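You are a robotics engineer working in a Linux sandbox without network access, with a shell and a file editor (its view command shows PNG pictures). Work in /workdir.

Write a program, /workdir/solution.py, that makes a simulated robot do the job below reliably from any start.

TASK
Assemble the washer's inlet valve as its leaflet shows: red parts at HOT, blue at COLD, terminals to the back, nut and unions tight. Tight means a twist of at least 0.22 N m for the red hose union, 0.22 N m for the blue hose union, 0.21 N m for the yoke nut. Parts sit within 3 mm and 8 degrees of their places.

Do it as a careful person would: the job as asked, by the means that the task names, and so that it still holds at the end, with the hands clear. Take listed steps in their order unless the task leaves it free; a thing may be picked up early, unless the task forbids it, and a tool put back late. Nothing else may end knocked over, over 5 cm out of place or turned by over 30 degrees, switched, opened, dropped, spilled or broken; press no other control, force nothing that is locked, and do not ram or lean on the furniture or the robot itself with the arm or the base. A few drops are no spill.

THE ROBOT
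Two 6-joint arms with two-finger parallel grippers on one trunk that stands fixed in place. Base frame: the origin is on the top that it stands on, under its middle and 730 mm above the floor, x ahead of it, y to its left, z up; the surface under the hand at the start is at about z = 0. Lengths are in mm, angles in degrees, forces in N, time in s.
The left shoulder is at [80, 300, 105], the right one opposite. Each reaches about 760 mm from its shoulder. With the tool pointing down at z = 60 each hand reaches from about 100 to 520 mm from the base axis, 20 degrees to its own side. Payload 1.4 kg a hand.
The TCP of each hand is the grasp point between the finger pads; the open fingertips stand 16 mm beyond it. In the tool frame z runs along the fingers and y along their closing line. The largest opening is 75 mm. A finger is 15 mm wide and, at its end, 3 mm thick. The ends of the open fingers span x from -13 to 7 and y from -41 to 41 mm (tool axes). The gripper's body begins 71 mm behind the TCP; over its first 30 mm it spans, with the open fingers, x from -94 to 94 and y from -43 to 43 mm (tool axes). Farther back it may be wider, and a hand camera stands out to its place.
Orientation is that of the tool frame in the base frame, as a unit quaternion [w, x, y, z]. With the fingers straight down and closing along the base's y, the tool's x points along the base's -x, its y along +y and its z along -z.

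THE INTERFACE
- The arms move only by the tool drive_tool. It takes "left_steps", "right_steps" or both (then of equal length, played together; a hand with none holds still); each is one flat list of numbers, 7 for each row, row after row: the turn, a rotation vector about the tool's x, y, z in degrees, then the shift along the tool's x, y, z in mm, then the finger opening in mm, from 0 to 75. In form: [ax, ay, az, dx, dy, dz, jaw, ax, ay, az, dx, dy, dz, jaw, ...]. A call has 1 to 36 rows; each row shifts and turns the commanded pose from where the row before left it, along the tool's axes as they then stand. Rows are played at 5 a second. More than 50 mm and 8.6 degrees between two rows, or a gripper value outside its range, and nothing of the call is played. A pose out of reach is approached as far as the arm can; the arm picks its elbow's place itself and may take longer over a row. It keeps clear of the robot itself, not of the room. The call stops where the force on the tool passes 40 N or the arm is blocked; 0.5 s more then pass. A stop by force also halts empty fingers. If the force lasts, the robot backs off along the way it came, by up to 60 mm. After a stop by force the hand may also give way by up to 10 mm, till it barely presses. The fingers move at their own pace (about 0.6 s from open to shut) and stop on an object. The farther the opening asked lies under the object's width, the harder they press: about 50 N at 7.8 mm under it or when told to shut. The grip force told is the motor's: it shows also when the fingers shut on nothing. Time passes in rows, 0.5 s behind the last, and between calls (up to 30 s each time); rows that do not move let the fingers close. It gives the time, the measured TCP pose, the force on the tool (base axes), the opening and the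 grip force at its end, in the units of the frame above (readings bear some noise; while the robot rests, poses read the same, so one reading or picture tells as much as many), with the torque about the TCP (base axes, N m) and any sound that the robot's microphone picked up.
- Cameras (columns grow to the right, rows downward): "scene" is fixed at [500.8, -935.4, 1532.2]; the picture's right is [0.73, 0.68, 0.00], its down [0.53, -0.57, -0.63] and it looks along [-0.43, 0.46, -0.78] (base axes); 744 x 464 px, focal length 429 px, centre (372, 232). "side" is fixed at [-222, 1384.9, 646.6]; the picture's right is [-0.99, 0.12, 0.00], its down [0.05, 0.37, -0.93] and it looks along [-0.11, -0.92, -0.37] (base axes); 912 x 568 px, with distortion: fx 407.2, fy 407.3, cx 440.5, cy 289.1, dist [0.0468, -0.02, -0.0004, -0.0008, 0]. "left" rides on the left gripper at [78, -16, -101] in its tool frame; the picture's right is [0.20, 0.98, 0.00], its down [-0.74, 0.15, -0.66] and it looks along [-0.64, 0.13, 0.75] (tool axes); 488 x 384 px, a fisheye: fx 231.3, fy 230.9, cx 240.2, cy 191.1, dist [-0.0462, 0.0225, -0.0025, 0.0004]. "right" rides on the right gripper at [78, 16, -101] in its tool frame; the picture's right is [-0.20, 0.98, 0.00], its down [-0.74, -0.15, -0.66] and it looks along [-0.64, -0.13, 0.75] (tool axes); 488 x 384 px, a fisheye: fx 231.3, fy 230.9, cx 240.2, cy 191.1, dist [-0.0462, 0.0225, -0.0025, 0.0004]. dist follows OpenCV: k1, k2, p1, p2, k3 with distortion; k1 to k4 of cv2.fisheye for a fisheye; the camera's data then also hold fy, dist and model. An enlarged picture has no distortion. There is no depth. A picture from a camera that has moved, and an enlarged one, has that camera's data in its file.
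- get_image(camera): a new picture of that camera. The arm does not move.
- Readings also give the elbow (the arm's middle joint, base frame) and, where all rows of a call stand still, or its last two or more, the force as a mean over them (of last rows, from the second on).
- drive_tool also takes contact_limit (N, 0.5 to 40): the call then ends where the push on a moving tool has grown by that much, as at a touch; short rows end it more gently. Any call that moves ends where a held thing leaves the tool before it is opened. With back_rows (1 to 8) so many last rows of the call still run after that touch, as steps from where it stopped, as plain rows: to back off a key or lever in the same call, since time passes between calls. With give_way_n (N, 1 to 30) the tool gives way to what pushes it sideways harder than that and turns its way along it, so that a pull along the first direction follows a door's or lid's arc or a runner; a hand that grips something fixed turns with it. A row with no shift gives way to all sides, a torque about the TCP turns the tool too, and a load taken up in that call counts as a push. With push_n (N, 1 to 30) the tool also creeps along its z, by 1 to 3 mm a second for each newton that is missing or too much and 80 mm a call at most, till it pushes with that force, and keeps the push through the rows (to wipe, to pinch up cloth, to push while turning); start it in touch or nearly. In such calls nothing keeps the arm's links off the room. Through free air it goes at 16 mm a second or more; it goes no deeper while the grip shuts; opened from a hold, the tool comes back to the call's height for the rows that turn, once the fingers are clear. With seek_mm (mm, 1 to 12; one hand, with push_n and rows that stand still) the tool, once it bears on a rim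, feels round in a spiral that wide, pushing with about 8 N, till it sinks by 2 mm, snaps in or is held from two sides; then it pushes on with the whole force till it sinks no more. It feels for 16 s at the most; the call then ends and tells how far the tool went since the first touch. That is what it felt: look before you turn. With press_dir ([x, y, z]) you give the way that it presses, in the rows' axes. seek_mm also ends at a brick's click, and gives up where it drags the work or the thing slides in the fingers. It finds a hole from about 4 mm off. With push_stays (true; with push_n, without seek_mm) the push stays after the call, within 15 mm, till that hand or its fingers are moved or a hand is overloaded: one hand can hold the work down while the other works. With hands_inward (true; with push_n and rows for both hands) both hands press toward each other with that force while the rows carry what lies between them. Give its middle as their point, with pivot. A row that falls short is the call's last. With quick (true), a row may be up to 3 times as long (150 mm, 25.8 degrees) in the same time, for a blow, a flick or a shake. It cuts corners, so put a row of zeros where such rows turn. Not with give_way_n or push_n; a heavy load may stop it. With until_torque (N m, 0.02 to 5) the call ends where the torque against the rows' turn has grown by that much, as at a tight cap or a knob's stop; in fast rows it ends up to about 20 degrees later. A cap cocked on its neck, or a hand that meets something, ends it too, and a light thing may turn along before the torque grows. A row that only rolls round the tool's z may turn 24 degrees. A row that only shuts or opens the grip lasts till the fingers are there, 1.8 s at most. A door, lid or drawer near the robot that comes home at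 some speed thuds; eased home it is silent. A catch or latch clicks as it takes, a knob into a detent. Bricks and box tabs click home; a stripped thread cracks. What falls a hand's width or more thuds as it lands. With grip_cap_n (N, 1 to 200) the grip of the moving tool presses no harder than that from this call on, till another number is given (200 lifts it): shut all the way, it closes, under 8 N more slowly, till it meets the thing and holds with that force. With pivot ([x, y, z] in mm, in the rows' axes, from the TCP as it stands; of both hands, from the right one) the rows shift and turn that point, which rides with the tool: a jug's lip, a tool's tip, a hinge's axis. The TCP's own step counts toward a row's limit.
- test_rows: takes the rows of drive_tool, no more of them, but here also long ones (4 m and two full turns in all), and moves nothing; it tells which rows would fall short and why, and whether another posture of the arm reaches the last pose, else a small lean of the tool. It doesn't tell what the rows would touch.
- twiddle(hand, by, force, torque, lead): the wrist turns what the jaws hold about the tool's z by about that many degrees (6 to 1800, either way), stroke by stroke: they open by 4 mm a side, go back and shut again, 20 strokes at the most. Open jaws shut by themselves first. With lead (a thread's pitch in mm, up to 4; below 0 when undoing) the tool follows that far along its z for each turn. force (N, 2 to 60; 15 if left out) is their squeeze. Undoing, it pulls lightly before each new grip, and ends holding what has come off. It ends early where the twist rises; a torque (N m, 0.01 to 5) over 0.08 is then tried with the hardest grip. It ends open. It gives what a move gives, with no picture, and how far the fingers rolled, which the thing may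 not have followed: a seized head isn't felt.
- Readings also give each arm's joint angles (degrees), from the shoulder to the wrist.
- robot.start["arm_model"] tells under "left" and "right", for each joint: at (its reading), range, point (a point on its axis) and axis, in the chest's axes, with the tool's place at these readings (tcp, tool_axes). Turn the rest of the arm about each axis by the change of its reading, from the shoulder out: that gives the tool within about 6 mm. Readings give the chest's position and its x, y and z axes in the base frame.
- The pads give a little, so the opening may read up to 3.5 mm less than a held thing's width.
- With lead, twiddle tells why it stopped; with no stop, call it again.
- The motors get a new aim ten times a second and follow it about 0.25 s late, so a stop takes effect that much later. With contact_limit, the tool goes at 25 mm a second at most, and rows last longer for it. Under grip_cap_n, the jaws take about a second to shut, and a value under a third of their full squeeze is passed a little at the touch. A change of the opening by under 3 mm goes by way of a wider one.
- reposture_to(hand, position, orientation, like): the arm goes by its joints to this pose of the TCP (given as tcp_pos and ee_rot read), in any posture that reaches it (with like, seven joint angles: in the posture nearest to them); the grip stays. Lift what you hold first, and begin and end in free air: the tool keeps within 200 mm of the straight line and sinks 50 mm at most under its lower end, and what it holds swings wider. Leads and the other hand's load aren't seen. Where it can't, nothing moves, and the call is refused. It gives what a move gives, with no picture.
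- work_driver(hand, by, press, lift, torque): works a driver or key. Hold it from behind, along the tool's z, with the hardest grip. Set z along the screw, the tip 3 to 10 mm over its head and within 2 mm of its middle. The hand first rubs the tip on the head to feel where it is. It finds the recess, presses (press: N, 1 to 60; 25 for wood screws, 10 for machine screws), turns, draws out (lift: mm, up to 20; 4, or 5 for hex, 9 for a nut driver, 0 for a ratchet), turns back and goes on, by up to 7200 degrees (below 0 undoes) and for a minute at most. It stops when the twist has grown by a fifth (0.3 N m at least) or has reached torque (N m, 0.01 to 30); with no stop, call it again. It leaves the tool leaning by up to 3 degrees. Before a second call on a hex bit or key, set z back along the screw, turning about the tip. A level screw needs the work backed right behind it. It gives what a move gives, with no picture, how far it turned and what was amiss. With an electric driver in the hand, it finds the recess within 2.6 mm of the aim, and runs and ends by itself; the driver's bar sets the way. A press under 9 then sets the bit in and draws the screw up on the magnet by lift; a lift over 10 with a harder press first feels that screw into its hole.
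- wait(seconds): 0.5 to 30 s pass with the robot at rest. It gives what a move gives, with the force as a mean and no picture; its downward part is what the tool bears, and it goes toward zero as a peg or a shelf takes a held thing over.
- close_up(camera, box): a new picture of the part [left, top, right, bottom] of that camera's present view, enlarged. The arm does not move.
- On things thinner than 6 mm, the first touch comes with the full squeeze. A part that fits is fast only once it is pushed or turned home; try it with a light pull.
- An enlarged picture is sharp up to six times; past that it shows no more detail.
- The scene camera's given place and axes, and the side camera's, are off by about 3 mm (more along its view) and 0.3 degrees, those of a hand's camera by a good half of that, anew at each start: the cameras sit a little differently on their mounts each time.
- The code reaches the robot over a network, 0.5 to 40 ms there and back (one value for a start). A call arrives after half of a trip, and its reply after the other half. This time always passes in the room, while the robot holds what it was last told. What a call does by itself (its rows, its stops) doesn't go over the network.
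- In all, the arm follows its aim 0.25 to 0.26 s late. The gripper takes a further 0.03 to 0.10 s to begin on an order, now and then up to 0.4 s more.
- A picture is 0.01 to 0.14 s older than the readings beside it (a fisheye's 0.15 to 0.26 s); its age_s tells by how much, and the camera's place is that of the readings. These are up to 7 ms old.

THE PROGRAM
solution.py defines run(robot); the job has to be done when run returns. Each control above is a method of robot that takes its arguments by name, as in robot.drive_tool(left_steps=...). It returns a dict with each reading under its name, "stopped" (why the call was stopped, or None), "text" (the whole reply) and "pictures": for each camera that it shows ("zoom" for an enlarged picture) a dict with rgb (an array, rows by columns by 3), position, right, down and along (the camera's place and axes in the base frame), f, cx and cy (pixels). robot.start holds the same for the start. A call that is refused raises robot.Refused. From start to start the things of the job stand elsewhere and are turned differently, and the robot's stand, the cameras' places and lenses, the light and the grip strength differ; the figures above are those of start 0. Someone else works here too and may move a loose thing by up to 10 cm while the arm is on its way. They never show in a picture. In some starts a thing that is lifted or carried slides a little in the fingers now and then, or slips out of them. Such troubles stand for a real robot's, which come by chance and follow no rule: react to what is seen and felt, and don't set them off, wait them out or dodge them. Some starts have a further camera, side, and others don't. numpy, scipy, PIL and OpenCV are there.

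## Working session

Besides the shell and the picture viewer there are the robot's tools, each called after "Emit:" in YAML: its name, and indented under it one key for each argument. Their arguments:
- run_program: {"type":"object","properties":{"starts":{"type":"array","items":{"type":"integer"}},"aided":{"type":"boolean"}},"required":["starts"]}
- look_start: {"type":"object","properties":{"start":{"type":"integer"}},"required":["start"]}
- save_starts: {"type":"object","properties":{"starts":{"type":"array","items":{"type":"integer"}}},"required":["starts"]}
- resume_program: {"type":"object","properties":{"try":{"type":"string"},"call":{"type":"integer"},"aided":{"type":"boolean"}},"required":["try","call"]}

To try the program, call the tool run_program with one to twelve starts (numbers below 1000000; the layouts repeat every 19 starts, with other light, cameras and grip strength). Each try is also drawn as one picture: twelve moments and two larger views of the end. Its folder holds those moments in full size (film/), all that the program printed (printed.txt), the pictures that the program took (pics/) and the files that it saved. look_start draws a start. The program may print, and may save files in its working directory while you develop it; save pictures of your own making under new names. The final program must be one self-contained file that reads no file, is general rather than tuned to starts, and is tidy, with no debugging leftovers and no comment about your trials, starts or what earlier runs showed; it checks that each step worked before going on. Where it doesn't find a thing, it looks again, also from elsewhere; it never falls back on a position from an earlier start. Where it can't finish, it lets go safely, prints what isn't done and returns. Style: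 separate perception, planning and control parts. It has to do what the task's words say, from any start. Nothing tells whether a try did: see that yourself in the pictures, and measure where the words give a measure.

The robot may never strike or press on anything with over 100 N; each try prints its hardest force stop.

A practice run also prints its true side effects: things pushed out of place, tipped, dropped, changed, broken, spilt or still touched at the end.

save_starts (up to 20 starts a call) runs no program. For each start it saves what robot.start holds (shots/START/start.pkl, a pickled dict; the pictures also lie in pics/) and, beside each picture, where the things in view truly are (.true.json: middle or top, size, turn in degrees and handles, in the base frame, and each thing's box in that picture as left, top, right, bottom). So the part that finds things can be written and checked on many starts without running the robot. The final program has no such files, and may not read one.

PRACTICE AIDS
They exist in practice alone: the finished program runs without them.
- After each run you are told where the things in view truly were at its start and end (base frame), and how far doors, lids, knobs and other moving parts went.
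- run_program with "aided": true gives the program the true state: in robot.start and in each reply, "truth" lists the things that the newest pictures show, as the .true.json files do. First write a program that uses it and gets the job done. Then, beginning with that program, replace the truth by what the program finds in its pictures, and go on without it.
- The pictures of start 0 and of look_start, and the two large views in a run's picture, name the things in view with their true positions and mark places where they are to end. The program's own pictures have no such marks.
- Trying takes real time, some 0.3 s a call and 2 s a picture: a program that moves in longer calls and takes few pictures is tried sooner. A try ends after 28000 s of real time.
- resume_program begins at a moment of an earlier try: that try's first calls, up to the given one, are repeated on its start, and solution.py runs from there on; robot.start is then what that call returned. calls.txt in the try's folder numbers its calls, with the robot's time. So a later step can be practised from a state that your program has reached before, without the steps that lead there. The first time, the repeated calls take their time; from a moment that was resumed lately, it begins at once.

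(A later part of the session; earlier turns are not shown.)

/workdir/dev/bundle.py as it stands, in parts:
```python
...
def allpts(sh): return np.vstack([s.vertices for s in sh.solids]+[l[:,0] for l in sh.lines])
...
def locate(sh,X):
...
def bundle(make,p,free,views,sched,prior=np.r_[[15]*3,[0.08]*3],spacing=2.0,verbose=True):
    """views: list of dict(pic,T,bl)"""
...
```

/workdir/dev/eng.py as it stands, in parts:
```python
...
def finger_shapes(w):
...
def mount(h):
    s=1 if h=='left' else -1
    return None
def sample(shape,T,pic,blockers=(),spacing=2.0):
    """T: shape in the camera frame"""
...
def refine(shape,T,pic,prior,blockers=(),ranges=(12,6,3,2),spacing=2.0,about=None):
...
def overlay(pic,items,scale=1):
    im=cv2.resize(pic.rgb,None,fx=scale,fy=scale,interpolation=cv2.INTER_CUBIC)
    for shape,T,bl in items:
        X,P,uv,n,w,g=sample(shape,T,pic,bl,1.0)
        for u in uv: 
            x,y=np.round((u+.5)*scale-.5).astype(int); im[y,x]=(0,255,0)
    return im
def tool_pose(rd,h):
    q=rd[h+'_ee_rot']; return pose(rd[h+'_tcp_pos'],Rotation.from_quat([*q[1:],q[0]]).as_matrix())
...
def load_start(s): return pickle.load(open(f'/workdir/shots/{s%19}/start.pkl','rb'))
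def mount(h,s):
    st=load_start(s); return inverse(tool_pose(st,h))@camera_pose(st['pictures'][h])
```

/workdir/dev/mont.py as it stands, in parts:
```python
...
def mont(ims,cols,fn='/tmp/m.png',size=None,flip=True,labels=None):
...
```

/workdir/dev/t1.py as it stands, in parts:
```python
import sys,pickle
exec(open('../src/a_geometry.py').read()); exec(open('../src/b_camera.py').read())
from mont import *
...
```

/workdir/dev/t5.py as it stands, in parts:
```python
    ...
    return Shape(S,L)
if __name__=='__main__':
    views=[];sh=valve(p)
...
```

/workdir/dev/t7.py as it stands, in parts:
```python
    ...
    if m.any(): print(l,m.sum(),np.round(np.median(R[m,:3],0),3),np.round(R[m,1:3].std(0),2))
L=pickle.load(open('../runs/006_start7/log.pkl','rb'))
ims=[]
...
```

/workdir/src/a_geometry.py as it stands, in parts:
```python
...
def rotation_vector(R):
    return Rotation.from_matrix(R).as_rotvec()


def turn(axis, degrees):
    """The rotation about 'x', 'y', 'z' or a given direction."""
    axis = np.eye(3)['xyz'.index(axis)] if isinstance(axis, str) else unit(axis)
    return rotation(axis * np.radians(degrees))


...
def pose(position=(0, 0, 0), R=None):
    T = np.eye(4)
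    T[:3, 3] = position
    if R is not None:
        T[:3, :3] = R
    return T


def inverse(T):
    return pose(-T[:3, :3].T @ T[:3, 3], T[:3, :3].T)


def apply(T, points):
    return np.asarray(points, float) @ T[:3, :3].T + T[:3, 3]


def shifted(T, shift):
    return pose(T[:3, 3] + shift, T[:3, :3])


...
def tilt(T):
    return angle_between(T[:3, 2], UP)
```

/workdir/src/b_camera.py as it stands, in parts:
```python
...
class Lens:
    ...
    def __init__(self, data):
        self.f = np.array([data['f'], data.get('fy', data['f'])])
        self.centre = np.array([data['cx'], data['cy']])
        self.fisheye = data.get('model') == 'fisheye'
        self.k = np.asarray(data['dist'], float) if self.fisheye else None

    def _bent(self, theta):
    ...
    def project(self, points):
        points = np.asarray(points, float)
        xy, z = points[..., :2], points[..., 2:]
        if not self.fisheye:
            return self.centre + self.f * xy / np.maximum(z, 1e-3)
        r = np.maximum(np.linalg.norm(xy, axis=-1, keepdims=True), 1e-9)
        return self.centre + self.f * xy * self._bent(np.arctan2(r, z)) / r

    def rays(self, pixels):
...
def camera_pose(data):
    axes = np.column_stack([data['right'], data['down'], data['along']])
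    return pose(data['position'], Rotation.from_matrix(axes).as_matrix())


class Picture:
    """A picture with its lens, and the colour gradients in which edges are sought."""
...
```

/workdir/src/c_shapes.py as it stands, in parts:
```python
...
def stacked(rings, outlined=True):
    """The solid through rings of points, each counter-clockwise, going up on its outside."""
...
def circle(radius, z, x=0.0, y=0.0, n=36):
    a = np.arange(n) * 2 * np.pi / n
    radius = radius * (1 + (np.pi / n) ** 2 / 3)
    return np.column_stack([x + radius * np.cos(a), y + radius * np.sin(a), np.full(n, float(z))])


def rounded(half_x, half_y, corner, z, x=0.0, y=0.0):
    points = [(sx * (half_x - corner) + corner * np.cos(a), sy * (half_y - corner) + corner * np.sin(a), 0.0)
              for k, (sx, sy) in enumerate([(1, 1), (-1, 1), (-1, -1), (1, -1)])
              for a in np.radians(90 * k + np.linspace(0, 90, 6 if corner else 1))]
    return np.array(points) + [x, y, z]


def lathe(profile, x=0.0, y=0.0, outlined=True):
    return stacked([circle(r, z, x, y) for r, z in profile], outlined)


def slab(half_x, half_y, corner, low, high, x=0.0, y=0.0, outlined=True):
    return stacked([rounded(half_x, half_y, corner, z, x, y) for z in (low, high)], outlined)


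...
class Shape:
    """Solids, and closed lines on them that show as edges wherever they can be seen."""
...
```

View /tmp/m.png

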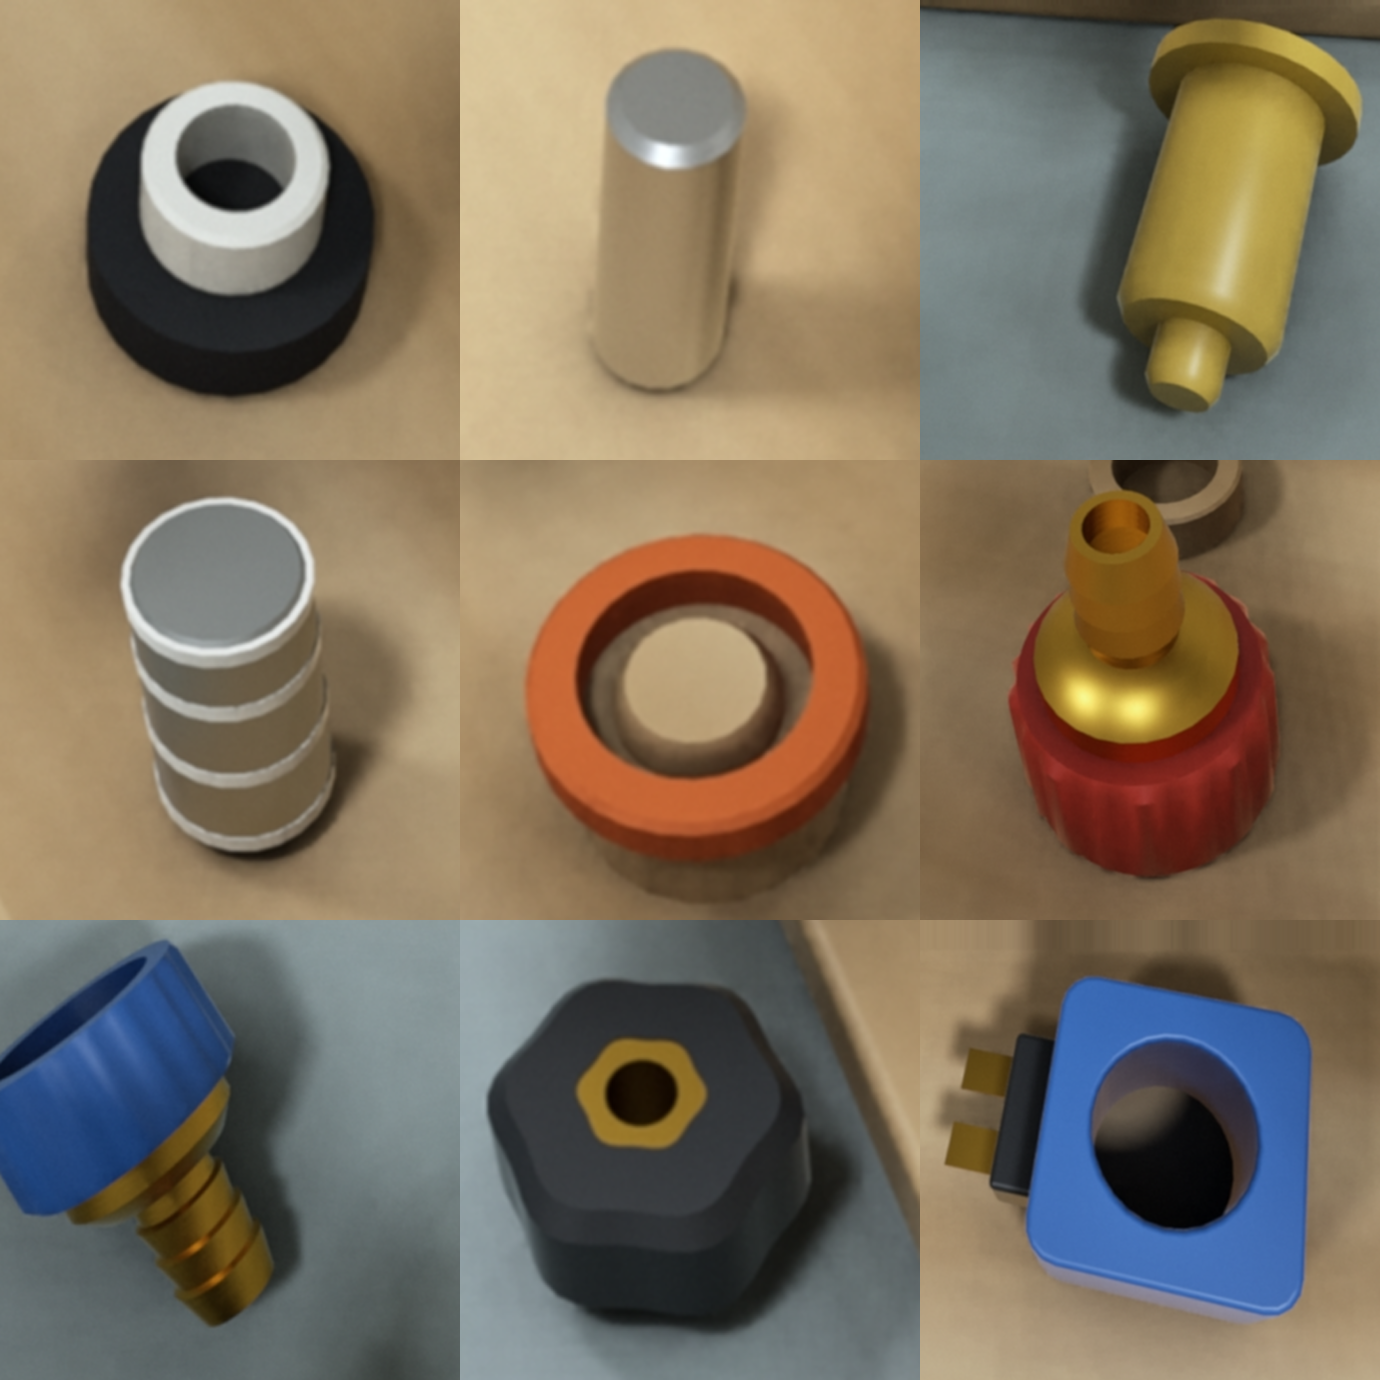

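```bash
cd /workdir/dev && export OMP_NUM_THREADS=1 OPENBLAS_NUM_THREADS=1 && python3 - <<'EOF'
s=open('../src/b_camera.py').read()
s=s.replace("""        self.centre = np.array([data['cx'], data['cy']])
        self.fisheye = data.get('model') == 'fisheye'
""","""        self.fisheye = data.get('model') == 'fisheye'
        self.centre = np.array([data['cx'], data['cy']]) - (0.5 if self.fisheye else 0.2)
""")
open('../src/b_camera.py','w').write(s)
EOF
cat > parts0.py <<'EOF'
from bundle import *
def lobed(r,a,z,n=36):
    t=np.arange(n)*2*np.pi/n; rr=r+a*np.cos(6*t); return np.c_[rr*np.cos(t),rr*np.sin(t),np.full(n,float(z))]
M={}
M['diaphragm']=(dict(r=13,h=7,cr=8,H=16,b=5.5,c=0.5),'r',lambda p:Shape([lathe([(p['r'],0),(p['r'],p['h']),(p['cr'],p['h']),(p['cr'],p['H']-p['c']),(p['cr']-p['c'],p['H']),(p['b'],p['H']),(p['b'],p['h'])])],[circle(p['cr'],p['h']),circle(p['b'],p['H']),circle(p['b'],p['h'])]))
M['plunger']=(dict(r=5,H=28,c=1,c0=1),'H',lambda p:Shape([lathe([(p['r']-p['c0'],0),(p['r'],p['c0']),(p['r'],p['H']-p['c']),(p['r']-p['c'],p['H'])])],[circle(p['r'],p['H']-p['c'])]))
M['plunger guide']=(dict(r=15.5,h=4,tr=10.5,th=38,pr=4,H=46,c=1,cz=2),'H',lambda p:Shape([lathe([(p['r'],0),(p['r'],p['h']),(p['tr'],p['h']),(p['tr'],p['th']),(p['pr'],p['th']),(p['pr'],p['H']-p['cz']),(p['pr']-p['c'],p['H'])])],[circle(p['r'],p['h']),circle(p['tr'],p['th'])]))
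M['strainer']=(dict(r=8.5,H=31,ri=7.7,t=30.5,z1=28.7,z2=20.7,z3=19.3,z4=11.5,z5=10,z6=2,z7=0.5),'H',lambda p:Shape([lathe([(p['r'],p['z7']),(p['r'],p['t'])])],[circle(p['ri'],p['H'])]+[circle(p['r'],p['z%d'%i]) for i in range(1,7)]))
M['hose washer']=(dict(r=12,ri=8.6,H=4,c=.3),'r',lambda p:Shape([lathe([(p['ri'],0),(p['r'],0),(p['r'],p['H']-p['c']),(p['r']-p['c'],p['H']),(p['ri'],p['H']),(p['ri'],0.01)])],[circle(p['ri'],p['H']),circle(p['r'],p['H']-p['c']),circle(p['ri'],0.02)]))
M['hose union']=(dict(r=17.6,h=17,c=1.5,dr=13,dz=22,br=6,bz=26,b2=6.8,b2z=38,tr=5.3,H=45,bi=4,r0=17.6),'H',lambda p:Shape([lathe([(p['r0'],0),(p['r'],p['h']),(p['r']-p['c'],p['h']+p['c']),(p['dr'],p['h']+p['c']),(p['dr'],p['dz']),(p['br'],p['bz']),(p['b2'],p['b2z']),(p['tr'],p['H'])])],[circle(p['dr'],p['dz']),circle(p['bi'],p['H'])]))
M['yoke nut']=(dict(r=13,a=.9,z0=5,h=15,c=1.6,cr=8,H=17,ir=5.3,ia=.35,b=3.1),'r',lambda p:Shape([stacked([circle(p['cr'],0),circle(p['cr'],p['z0']),lobed(p['r'],p['a'],p['z0']),lobed(p['r'],p['a'],p['h']),lobed(p['r']-p['c'],p['a'],p['H'])])],[lobed(p['ir'],p['ia'],p['H']),circle(p['b'],p['H'])]))
M['coil']=(dict(w=19,cr=4,H=34,b=11.5,f=.5,ty=11,tx=25,t0=8,t1=24),'w',lambda p:Shape([stacked([rounded(p['w']-d,p['w']-d,p['cr']-d,z) for d,z in((p['f'],0),(0,p['f']),(0,p['H']-p['f']),(p['f'],p['H']))]),slab((p['tx']-19)/2,p['ty'],0,p['t0'],p['t1'],x=(p['tx']+19)/2)],[circle(p['b'],p['H']),rounded(p['w']-.2,p['w']-.2,p['cr'],p['H']-.1)]))
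M['coil yoke']=(dict(l=62,w=13,H=4,hy=40,hr=5.5,c=3.7),'hy',lambda p:Shape([slab(p['w'],p['l'],0,p['H']-.3,p['H'])],[circle(p['hr'],p['H'],0,p['hy']),circle(p['hr'],p['H'],0,-p['hy']),circle(p['c'],p['H'])]))
def kind(n): return n.replace('red ','').replace('blue ','')
def ori_maps(pic,cell):
    im=cv2.resize(pic.rgb,None,fx=1/cell,fy=1/cell,interpolation=cv2.INTER_AREA)
    lab=cv2.GaussianBlur(cv2.cvtColor(im.astype(np.float32)/255,cv2.COLOR_RGB2Lab),(0,0),0.7)
    gx,gy=[cv2.Sobel(lab,cv2.CV_32F,dx,1-dx,scale=.125) for dx in(1,0)]
    out=[]
    for a in np.arange(12)*np.pi/12:
        r=np.maximum(np.linalg.norm(gx*np.cos(a)+gy*np.sin(a),axis=2)-1.5*np.linalg.norm(gy*np.cos(a)-gx*np.sin(a),axis=2),0)
        out.append(np.pad(r*r/(r*r+4),60))
    return out
def search(sh,pic,Ts,bl,cell=4,R=45):
    maps=ori_maps(pic,cell);res=[]
    for T in Ts:
        X,P,uv,n,w,g=sample(sh,T,pic,bl,2.5)
        c=np.round((uv+.5)/cell-.5).astype(int)+60;b=np.round(np.arctan2(n[:,1],n[:,0])/np.pi*12).astype(int)%12
        S=np.zeros((2*R+1,2*R+1),np.float32)
        for (x,y),k,ww in zip(c,b,w): S+=ww*maps[k][y-R:y+R+1,x-R:x+R+1]
        S/=w.sum()+1e-9;j,i=np.unravel_index(S.argmax(),S.shape)
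        ray=pic.lens.rays(pic.lens.project(T[:3,3])+np.array([i-R,j-R])*cell)
        res.append((S.max(),pose(ray*np.linalg.norm(T[:3,3]),T[:3,:3])))
    res.sort(key=lambda r:-r[0]);return res
if __name__=='__main__':
    L=pickle.load(open('../runs/006_start7/log.pkl','rb'))
    V={}
    for e in L:
        t=e['truth'];k=kind(t['name']);p,fix,mk=M[k];sh=mk(p)
        pic=Picture(e['zooms'][0]);Ci=inverse(pic.read_pose);bl=[(finger_shapes(75),inverse(mount(e['h'],7)))]
        c=np.array(t['centre']);H=t['size'][2]
        if t['tilt']: Rs=[turn('z',a)@turn('y',t['tilt']) for a in range(0,360,10)]
        elif k=='yoke nut': Rs=[turn('z',a) for a in range(0,60,8)]
        elif k=='coil': Rs=[turn('z',t['yaw']+90+a) for a in(-4,0,4)]
        else: Rs=[np.eye(3)]
        Ts=[]
        for R in Rs:
            c2=c-(R@[7.5,0,0] if k=='coil' else 0)
            T=Ci@pose(c2-R[:,2]*H/2,R)
            for s in(.94,1,1.06): Ts.append(pose(T[:3,3]*s,T[:3,:3]))
        best=None
        for it in range(2):
            r=search(sh,pic,Ts,bl); Ts=[pose(r[0][1][:3,3]*s,r[0][1][:3,:3]) for s in(.97,1,1.03)]
        T,sc,I=refine(sh,r[0][1],pic,np.r_[[10]*3,[.06]*3],bl,(10,6,4),1.0)
        print(k,e['h'],round(float(r[0][0]),2),round(sc,2),np.round(apply(pic.read_pose@T,[0,0,H/2])-c,1),round(tilt(pic.read_pose@T),1))
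        V.setdefault(k,[]).append(dict(pic=pic,T=T,bl=bl,e=e))
    ims=[];P={}
    for k,views in V.items():
        p,fix,mk=M[k];print(k)
        P[k]=p=bundle(mk,p,[x for x in p if x!=fix],views,[(8,)]*4+[(4,)]*4+[(2.5,)]*4,np.r_[[10]*3,[.03]*3],1.0,False)
        print([round(v['sc'],2) for v in views])
        for v in views:
            im=overlay(v['pic'],[(mk(p),v['T'],v['bl'])]);u=v['pic'].lens.project(apply(v['T'],mk(p).vertices));s=int(np.ptp(u,axis=0).max()*1.15)
            ims.append(cv2.getRectSubPix(im,(s,s),tuple(np.clip((u.max(0)+u.min(0))/2,1,480))))
    mont(ims,8,size=230)
    pickle.dump((P,{k:[(v['e'],v['T'],v['sc']) for v in vs] for k,vs in V.items()}),open('/tmp/pfit.pkl','wb'))
EOF
time python3 parts0.py
```

```text
diaphragm left 0.95 0.7 [2.7 2.5 2.7] 4.5
diaphragm left 0.93 0.68 [3.  4.3 5. ] 4.9
plunger left 0.67 0.72 [0.6 4.4 2.8] 2.1
plunger left 0.7 0.59 [1.8 6.8 3.2] 3.2
plunger left 0.67 0.58 [ 3.8  7.9 -2.4] 1.9
plunger guide left 0.7 0.32 [-5.2 -8.9 12.4] 97.7
plunger guide left 0.56 0.4 [ -6.  -10.3  15.7] 96.3
plunger guide left 0.75 0.54 [  4.4 -15.    1.6] 104.0
strainer left 0.58 0.52 [ 8.9 -0.1  3.9] 8.5
hose washer left 0.95 0.62 [-4.  -6.8 11.8] 4.0
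hose washer left 0.96 0.59 [-1.6 -6.7 12. ] 4.1
hose washer left 0.97 0.71 [ 4.8 -4.7  9.1] 4.4
coil yoke left 0.6 0.7 [ -1.2 -14.1   5. ] 2.0
coil yoke left 0.74 0.76 [  1.5 -12.4   5.8] 2.7
coil yoke left 0.66 0.86 [  3.8 -14.8  -0.4] 3.9
hose union left 0.43 0.33 [-1.6 11.2  4.2] 116.4
hose union left 0.72 0.53 [-0.6 11.   6.4] 113.1
coil right 0.78 0.55 [-4.3 -8.1  0.2] 4.1
diaphragm right 0.9 0.68 [4.7 1.8 0.5] 3.8
diaphragm right 0.88 0.64 [6.5 0.3 1.2] 3.7
plunger right 0.53 0.5 [ 6.4  0.  -1.6] 3.8
plunger right 0.55 0.55 [ 7.1 -1.5 -0.1] 3.7
plunger right 0.6 0.61 [31.2 19.7 -3.4] 3.7
plunger guide right 0.58 0.43 [-8.  -0.8 10.6] 7.8
plunger guide right 0.49 0.35 [-6.1 -6.5  8.7] 7.1
coil right 0.86 0.54 [ 3.8 -2.7  2.3] 2.8
coil right 0.81 0.63 [ 5.3 -3.6  3.7] 3.6
coil right 0.83 0.61 [ 5.4 -5.9  0.3] 3.7
strainer right 0.76 0.54 [ 8.3  5.4 -1.9] 6.3
strainer right 0.66 0.48 [ 8.4  5.  -0.5] 6.0
strainer right 0.74 0.75 [ 7.2 -1.8  0.2] 6.7
hose washer right 0.95 0.64 [-0.1 -2.5  9.9] 4.2
hose washer right 0.95 0.63 [ 3.1 -5.1  8.5] 4.8
hose washer right 0.97 0.69 [ 3.8 -3.6  7.2] 4.5
hose union right 0.69 0.41 [-5.5 -2.9 11.5] 6.4
hose union right 0.69 0.42 [-3.  -7.4  9.2] 5.5
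hose union right 0.74 0.31 [-0.1 -5.4  7.9] 5.3
yoke nut right 0.86 0.7 [ 1.8  1.2 12. ] 4.5
yoke nut right 0.83 0.65 [7.1 1.4 9.4] 3.2
yoke nut right 0.89 0.78 [ 6.6  2.  10. ] 3.8
diaphragm
{'r': 13, 'h': 7.42, 'cr': 8.3, 'H': 15.05, 'b': 5.34, 'c': 0.54}
sd {'h': 0.1, 'cr': 0.03, 'H': 0.11, 'b': 0.02, 'c': 0.08}
[np.float64(0.89), np.float64(0.88), np.float64(0.87), np.float64(0.85)]
plunger
{'r': 4.92, 'H': 28, 'c': 0.35, 'c0': 0.42}
sd {'r': 0.16, 'c': 1.06, 'c0': 1.14}
[np.float64(0.7), np.float64(0.58), np.float64(0.55), np.float64(0.45), np.float64(0.56), np.float64(0.56)]
plunger guide
{'r': 16.84, 'h': 4.25, 'tr': 11.63, 'th': 38.9, 'pr': 5.16, 'H': 46, 'c': 0.13, 'cz': 4.14}
sd {'r': 0.04, 'h': 0.04, 'tr': 0.03, 'th': 0.07, 'pr': 0.05, 'c': 0.09, 'cz': 1.25}
[np.float64(0.6), np.float64(0.59), np.float64(0.65), np.float64(0.48), np.float64(0.39)]
strainer
{'r': 9.72, 'H': 31, 'ri': 8.9, 't': 31.09, 'z1': 29.19, 'z2': 21.22, 'z3': 21.22, 'z4': 13.45, 'z5': 11.04, 'z6': 3.29, 'z7': 0.74}
sd {'r': 0.23, 'ri': 0.21, 't': 0.1, 'z1': 0.1, 'z2': 0.23, 'z3': 0.23, 'z4': 0.4, 'z5': 0.46, 'z6': 0.64, 'z7': 0.7}
[np.float64(0.71), np.float64(0.8), np.float64(0.77), np.float64(0.66)]
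hose washer
{'r': 12, 'ri': 8.33, 'H': 3.37, 'c': 0.64}
sd {'ri': 0.01, 'H': 0.05, 'c': 0.04}
[np.float64(0.8), np.float64(0.82), np.float64(0.82), np.float64(0.81), np.float64(0.79), np.float64(0.77)]
coil yoke
{'l': 61.95, 'w': 13.08, 'H': 4.0, 'hy': 40, 'hr': 5.44, 'c': 3.38}
sd {'l': 0.16, 'w': 0.07, 'H': 1.4, 'hr': 0.06, 'c': 0.11}
[np.float64(0.75), np.float64(0.85), np.float64(0.85)]
hose union
{'r': 18.61, 'h': 15.41, 'c': 2.76, 'dr': 14.18, 'dz': 21.77, 'br': 7.46, 'bz': 26.58, 'b2': 7.56, 'b2z': 39.45, 'tr': 6.09, 'H': 45, 'bi': 4.51, 'r0': 18.22}
sd {'r': 0.05, 'h': 0.12, 'c': 0.19, 'dr': 0.05, 'dz': 0.05, 'br': 0.07, 'bz': 0.16, 'b2': 0.05, 'b2z': 0.3, 'tr': 0.05, 'bi': 0.03, 'r0': 0.06}
[np.float64(0.32), np.float64(0.5), np.float64(0.65), np.float64(0.61), np.float64(0.58)]
coil
{'w': 19, 'cr': 5.08, 'H': 33.68, 'b': 11.91, 'f': 0.47, 'ty': 10.1, 'tx': 25.42, 't0': 13.74, 't1': 26.1}
sd {'cr': 0.05, 'H': 0.1, 'b': 0.01, 'f': 0.03, 'ty': 0.09, 'tx': 0.08, 't0': 1.11, 't1': 0.14}
[np.float64(0.62), np.float64(0.69), np.float64(0.68), np.float64(0.63)]
yoke nut
{'r': 13, 'a': 0.73, 'z0': 5.98, 'h': 14.76, 'c': 1.62, 'cr': 8.0, 'H': 16.31, 'ir': 5.34, 'ia': 0.29, 'b': 3.1}
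sd {'a': 0.03, 'z0': 0.82, 'h': 0.82, 'c': 1.41, 'cr': 1.41, 'H': 0.82, 'ir': 0.04, 'ia': 0.04, 'b': 0.04}
[np.float64(0.76), np.float64(0.8), np.float64(0.83)]
real	0m7.774s
user	0m7.170s
sys	0m0.530s
```

View /tmp/m.png

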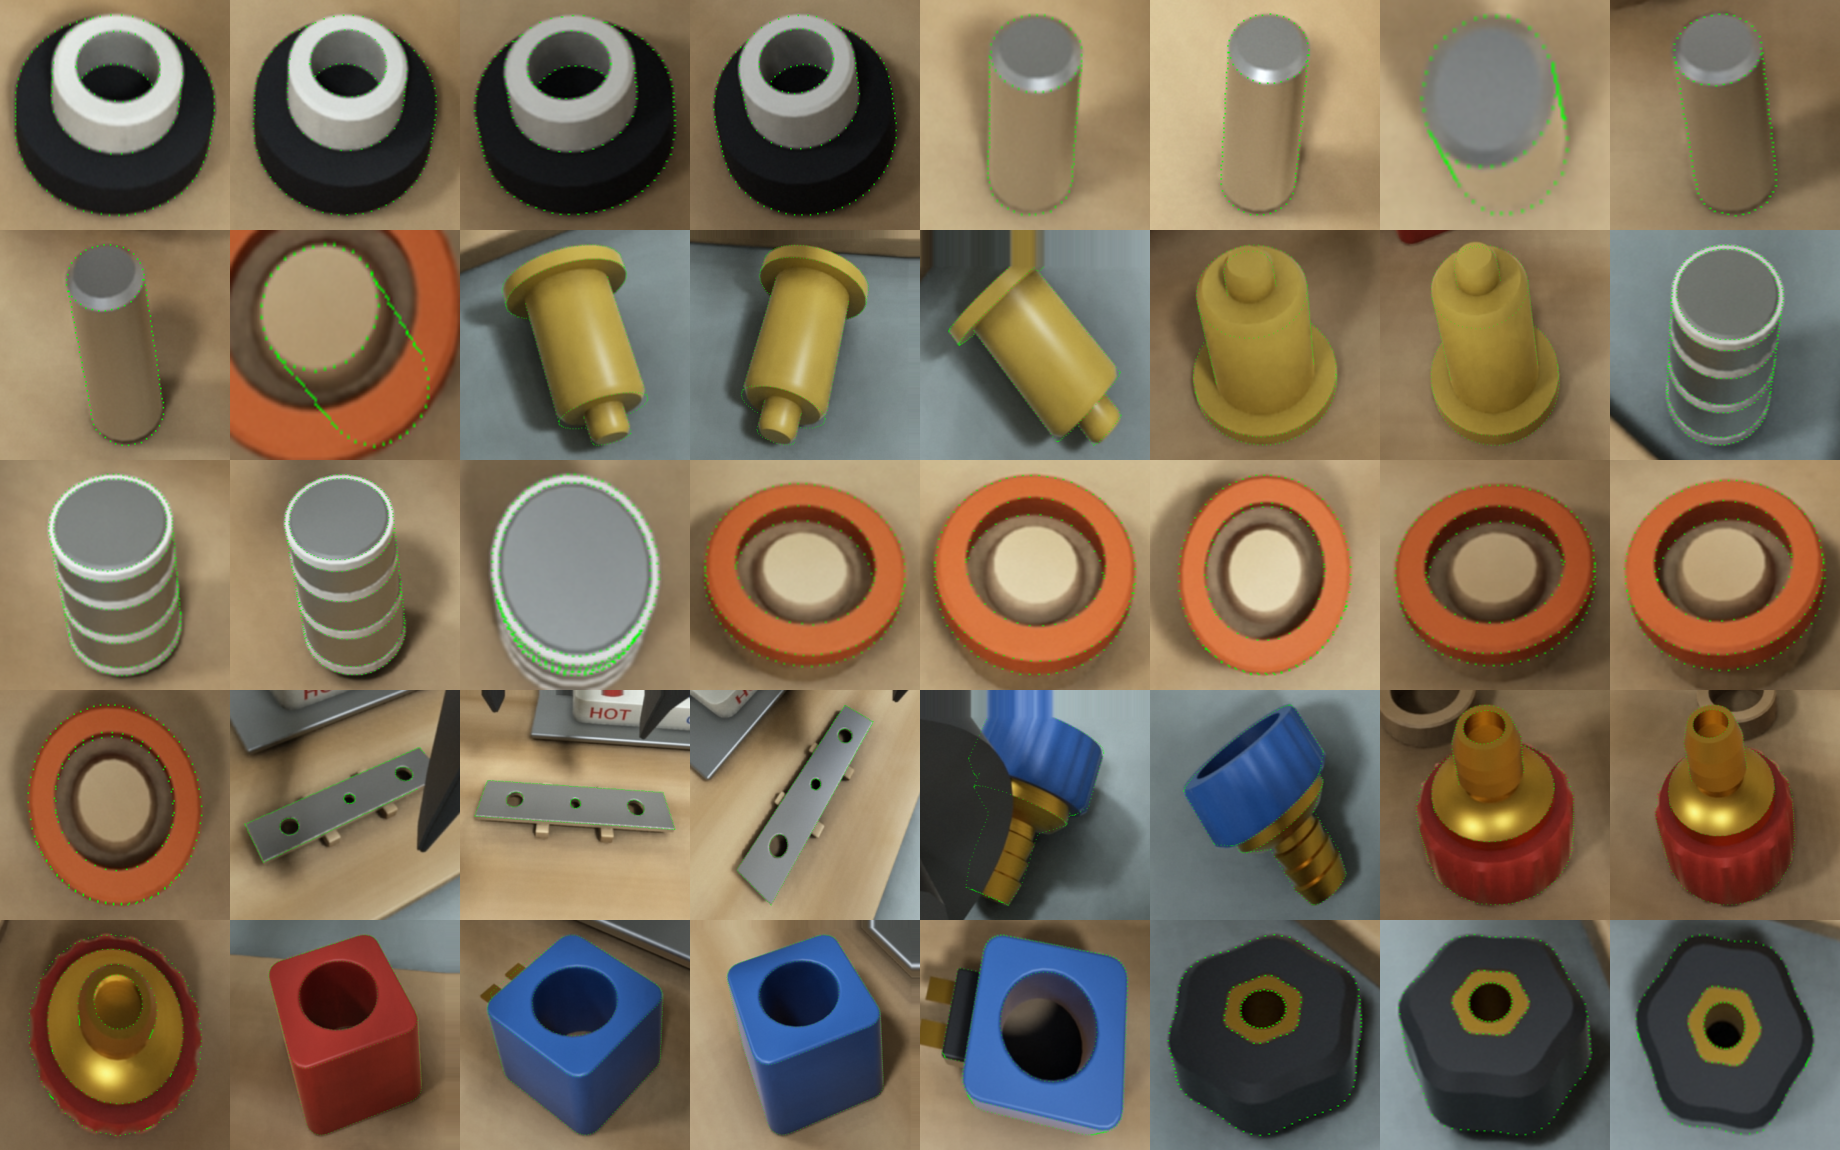

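```bash
cd /workdir/dev && export OMP_NUM_THREADS=1 OPENBLAS_NUM_THREADS=1 && cat > t8.py <<'EOF'
from bundle import *
from parts0 import search
np.set_printoptions(precision=2,suppress=True,linewidth=150)
for e in pickle.load(open('../runs/005_start0/log.pkl','rb')):
    M=inverse(tool_pose(e['reading'],'left'))@camera_pose(e['pic']);print(M[:3,3],np.degrees(rotation_vector(M[:3,:3])))
def fing(p,w):
    out=[]
    for s in(1,-1):
        rings=[]
        for k in (3,2,1,0):
            z,a,b,i,o=[p[f'{n}{k}'] for n in 'zabio']
            r=[(a,w/2+i,z),(b,w/2+i,z),(b,w/2+o,z),(a,w/2+o,z)]
            r=np.array(r,float)*[1,s,1]
            rings.append(r if s>0 else r[::-1])
        out.append(stacked(rings))
    return Shape(out)
p=dict(z0=16,a0=-5,b0=4,i0=0,o0=2, z1=-3,a1=-15,b1=6,i1=1,o1=7, z2=-30,a2=-31,b2=9,i2=2,o2=21, z3=-48,a3=-41,b3=11,i3=3,o3=29)
L=pickle.load(open('../runs/007_start8/log.pkl','rb'))
def nominal(h):
    s=1 if h=='left' else -1
    M=mount(h,8);M[:3,3]=[78,-16*s,-101];return M
views=[]
for e,w in zip(L[:5],(75,50,30,10,0)):
    for pd in (e['zooms'][0],e['pic']):
        views.append(dict(pic=Picture(pd),T=inverse(nominal('left')),w=w,own=True))
for e,yaw in zip(L[5:9],(0,50,100,-45)):
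    pic=Picture(e['zooms'][0]);T=inverse(pic.read_pose)@pose([330,-150,140],turn('z',yaw)@np.diag([-1.,1,-1]))
    T=search(fing(p,40),pic,[pose(T[:3,3]*s,T[:3,:3]) for s in(.95,1,1.05)],[],3,25)[0][1]
    views.append(dict(pic=pic,T=T,w=40,own=False))
    views.append(dict(pic=Picture(e['zooms'][1]),T=T,w=40,own=False))
free=[k for k in p if k not in('z3',)]
p0=dict(p)
for rg in [(12,)]*6+[(6,)]*6+[(3,)]*8:
    H=np.eye(len(free))*.3;b=np.array([(p0[k]-p[k])*.02 for k in free]);rows=[]
    n=len(free);H=np.zeros((n+3,n+3));H[:n,:n]=np.eye(n)*.5;H[n:,n:]=np.eye(3)*30;b=np.zeros(n+3)
    Town=views[0]['T'];b[n:]=30*(inverse(nominal('left'))[:3,3]-Town[:3,3])
    for v in views:
        sh=fing(p,v['w']);V=allpts(sh);dV=np.stack([(allpts(fing({**p,k:p[k]+.01},v['w']))-V)/.01 for k in free],-1)
        prior=np.r_[[1e-3]*3,[1e-5]*3] if v['own'] else np.r_[[10]*3,[.03]*3]
        r=(rg[0]/2.5,) if v['pic'].lens.fisheye else rg
        v['T'],v['sc'],I=refine(sh,v['T'],v['pic'],prior,[],r,1.5)
        E,t=locate(sh,I['X']);dX=dV[E[:,0]]*(1-t)[:,None,None]+dV[E[:,1]]*t[:,None,None]
        Jp=np.einsum('ni,nik->nk',I['g']@v['T'][:3,:3],dX);J=I['J'];W=I['W']*(I['X'][:,2]>-47.5);r=I['res']
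        Jp=np.c_[Jp,I['g']*v['own']]
        Hxx=(J.T*W)@J+np.diag(1/prior**2)*.3;Hxp=(J.T*W)@Jp
        H+=(Jp.T*W)@Jp-Hxp.T@np.linalg.solve(Hxx,Hxp);b+=(Jp.T*W)@r-Hxp.T@np.linalg.solve(Hxx,(J.T*W)@r)
    d=np.linalg.solve(H,b)
    for k,x in zip(free,d): p[k]+=float(x)
    for v in views:
        if v['own']: v['T']=shifted(v['T'],d[n:])
print({k:round(v,2) for k,v in p.items()});print([round(float(v['sc']),2) for v in views]); print(inverse(views[0]['T'])[:3,3])
mont([overlay(v['pic'],[(fing(p,v['w']),v['T'],[])]) for v in [views[i] for i in(0,4,8,11,13,15)]],3)
for h in('left','right'):
    R=[]
    for s in range(19):
        st=load_start(s);pic=Picture(st['pictures'][h]);M=mount(h,s);M0=M.copy();M0[:3,3]=nominal(h)[:3,3]
        T,sc,I=refine(fing(p,st[h+'_gripper_width']),inverse(M0),pic,np.r_[[3]*3,[.002]*3],[],(5,3,2,1.5),1.0)
        R.append(np.r_[inverse(T)[:3,3],M[:3,3],sc])
    R=np.array(R);print(h,R[:6],R.mean(0),R.std(0),sep='\n')
EOF
time python3 t8.py
```

```text
[  77.91  -16.81 -101.44] [-34.33 -28.01  74.78]
[  77.52  -16.71 -101.51] [-34.32 -27.9   74.78]
[  78.16  -16.85 -101.58] [-34.4  -27.99  74.75]
[  77.85  -16.72 -101.95] [-34.4  -27.88  74.69]
{'z0': 15.63, 'a0': -5.23, 'b0': 6.8, 'i0': -0.06, 'o0': 2.83, 'z1': -11.43, 'a1': -28.46, 'b1': 6.98, 'i1': 0.66, 'o1': 7.52, 'z2': -38.42, 'a2': -53.3, 'b2': 7.17, 'i2': 2.52, 'o2': 18.57, 'z3': -48, 'a3': -70.83, 'b3': 7.16, 'i3': 2.98, 'o3': 22.56}
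[0.7, 0.57, 0.67, 0.58, 0.55, 0.55, 0.5, 0.57, 0.06, 0.02, 0.59, 0.41, 0.46, 0.33, 0.38, 0.43, 0.42, 0.65]
[  78.   -14.3 -101. ]
left
[[  80.    -17.49 -100.77   78.36  -16.4  -101.4     0.58]
 [  74.26  -15.54  -98.7    78.16  -16.4  -101.34    0.59]
 [  79.41  -15.25 -100.17   77.89  -16.94 -101.72    0.6 ]
 [  78.12  -16.67  -99.62   78.46  -15.29 -101.8     0.58]
 [  77.06  -15.39 -102.04   78.8   -15.74 -101.15    0.6 ]
 [  79.16  -17.65 -101.36   77.26  -15.6  -101.46    0.6 ]]
[  78.03  -15.98 -100.38   77.92  -16.19 -101.58    0.59]
[1.71 1.16 1.48 0.7  0.54 0.23 0.01]
right
[[  77.32   15.43  -96.53   77.49   15.44 -101.05    0.58]
 [  76.01   14.59  -99.79   77.46   15.63 -100.69    0.61]
 [  78.56   16.3  -100.11   76.63   16.15 -100.39    0.59]
 [  79.08   17.27 -101.51   77.66   15.69 -100.53    0.59]
 [  79.33   16.58 -100.7    77.49   15.94 -100.96    0.57]
 [  79.33   16.26  -99.97   78.26   16.39 -100.96    0.56]]
[  78.01   15.86  -99.66   77.5    16.02 -100.72    0.57]
[1.2  1.21 1.72 0.44 0.41 0.18 0.03]
real	0m5.862s
user	0m5.414s
sys	0m0.429s
```

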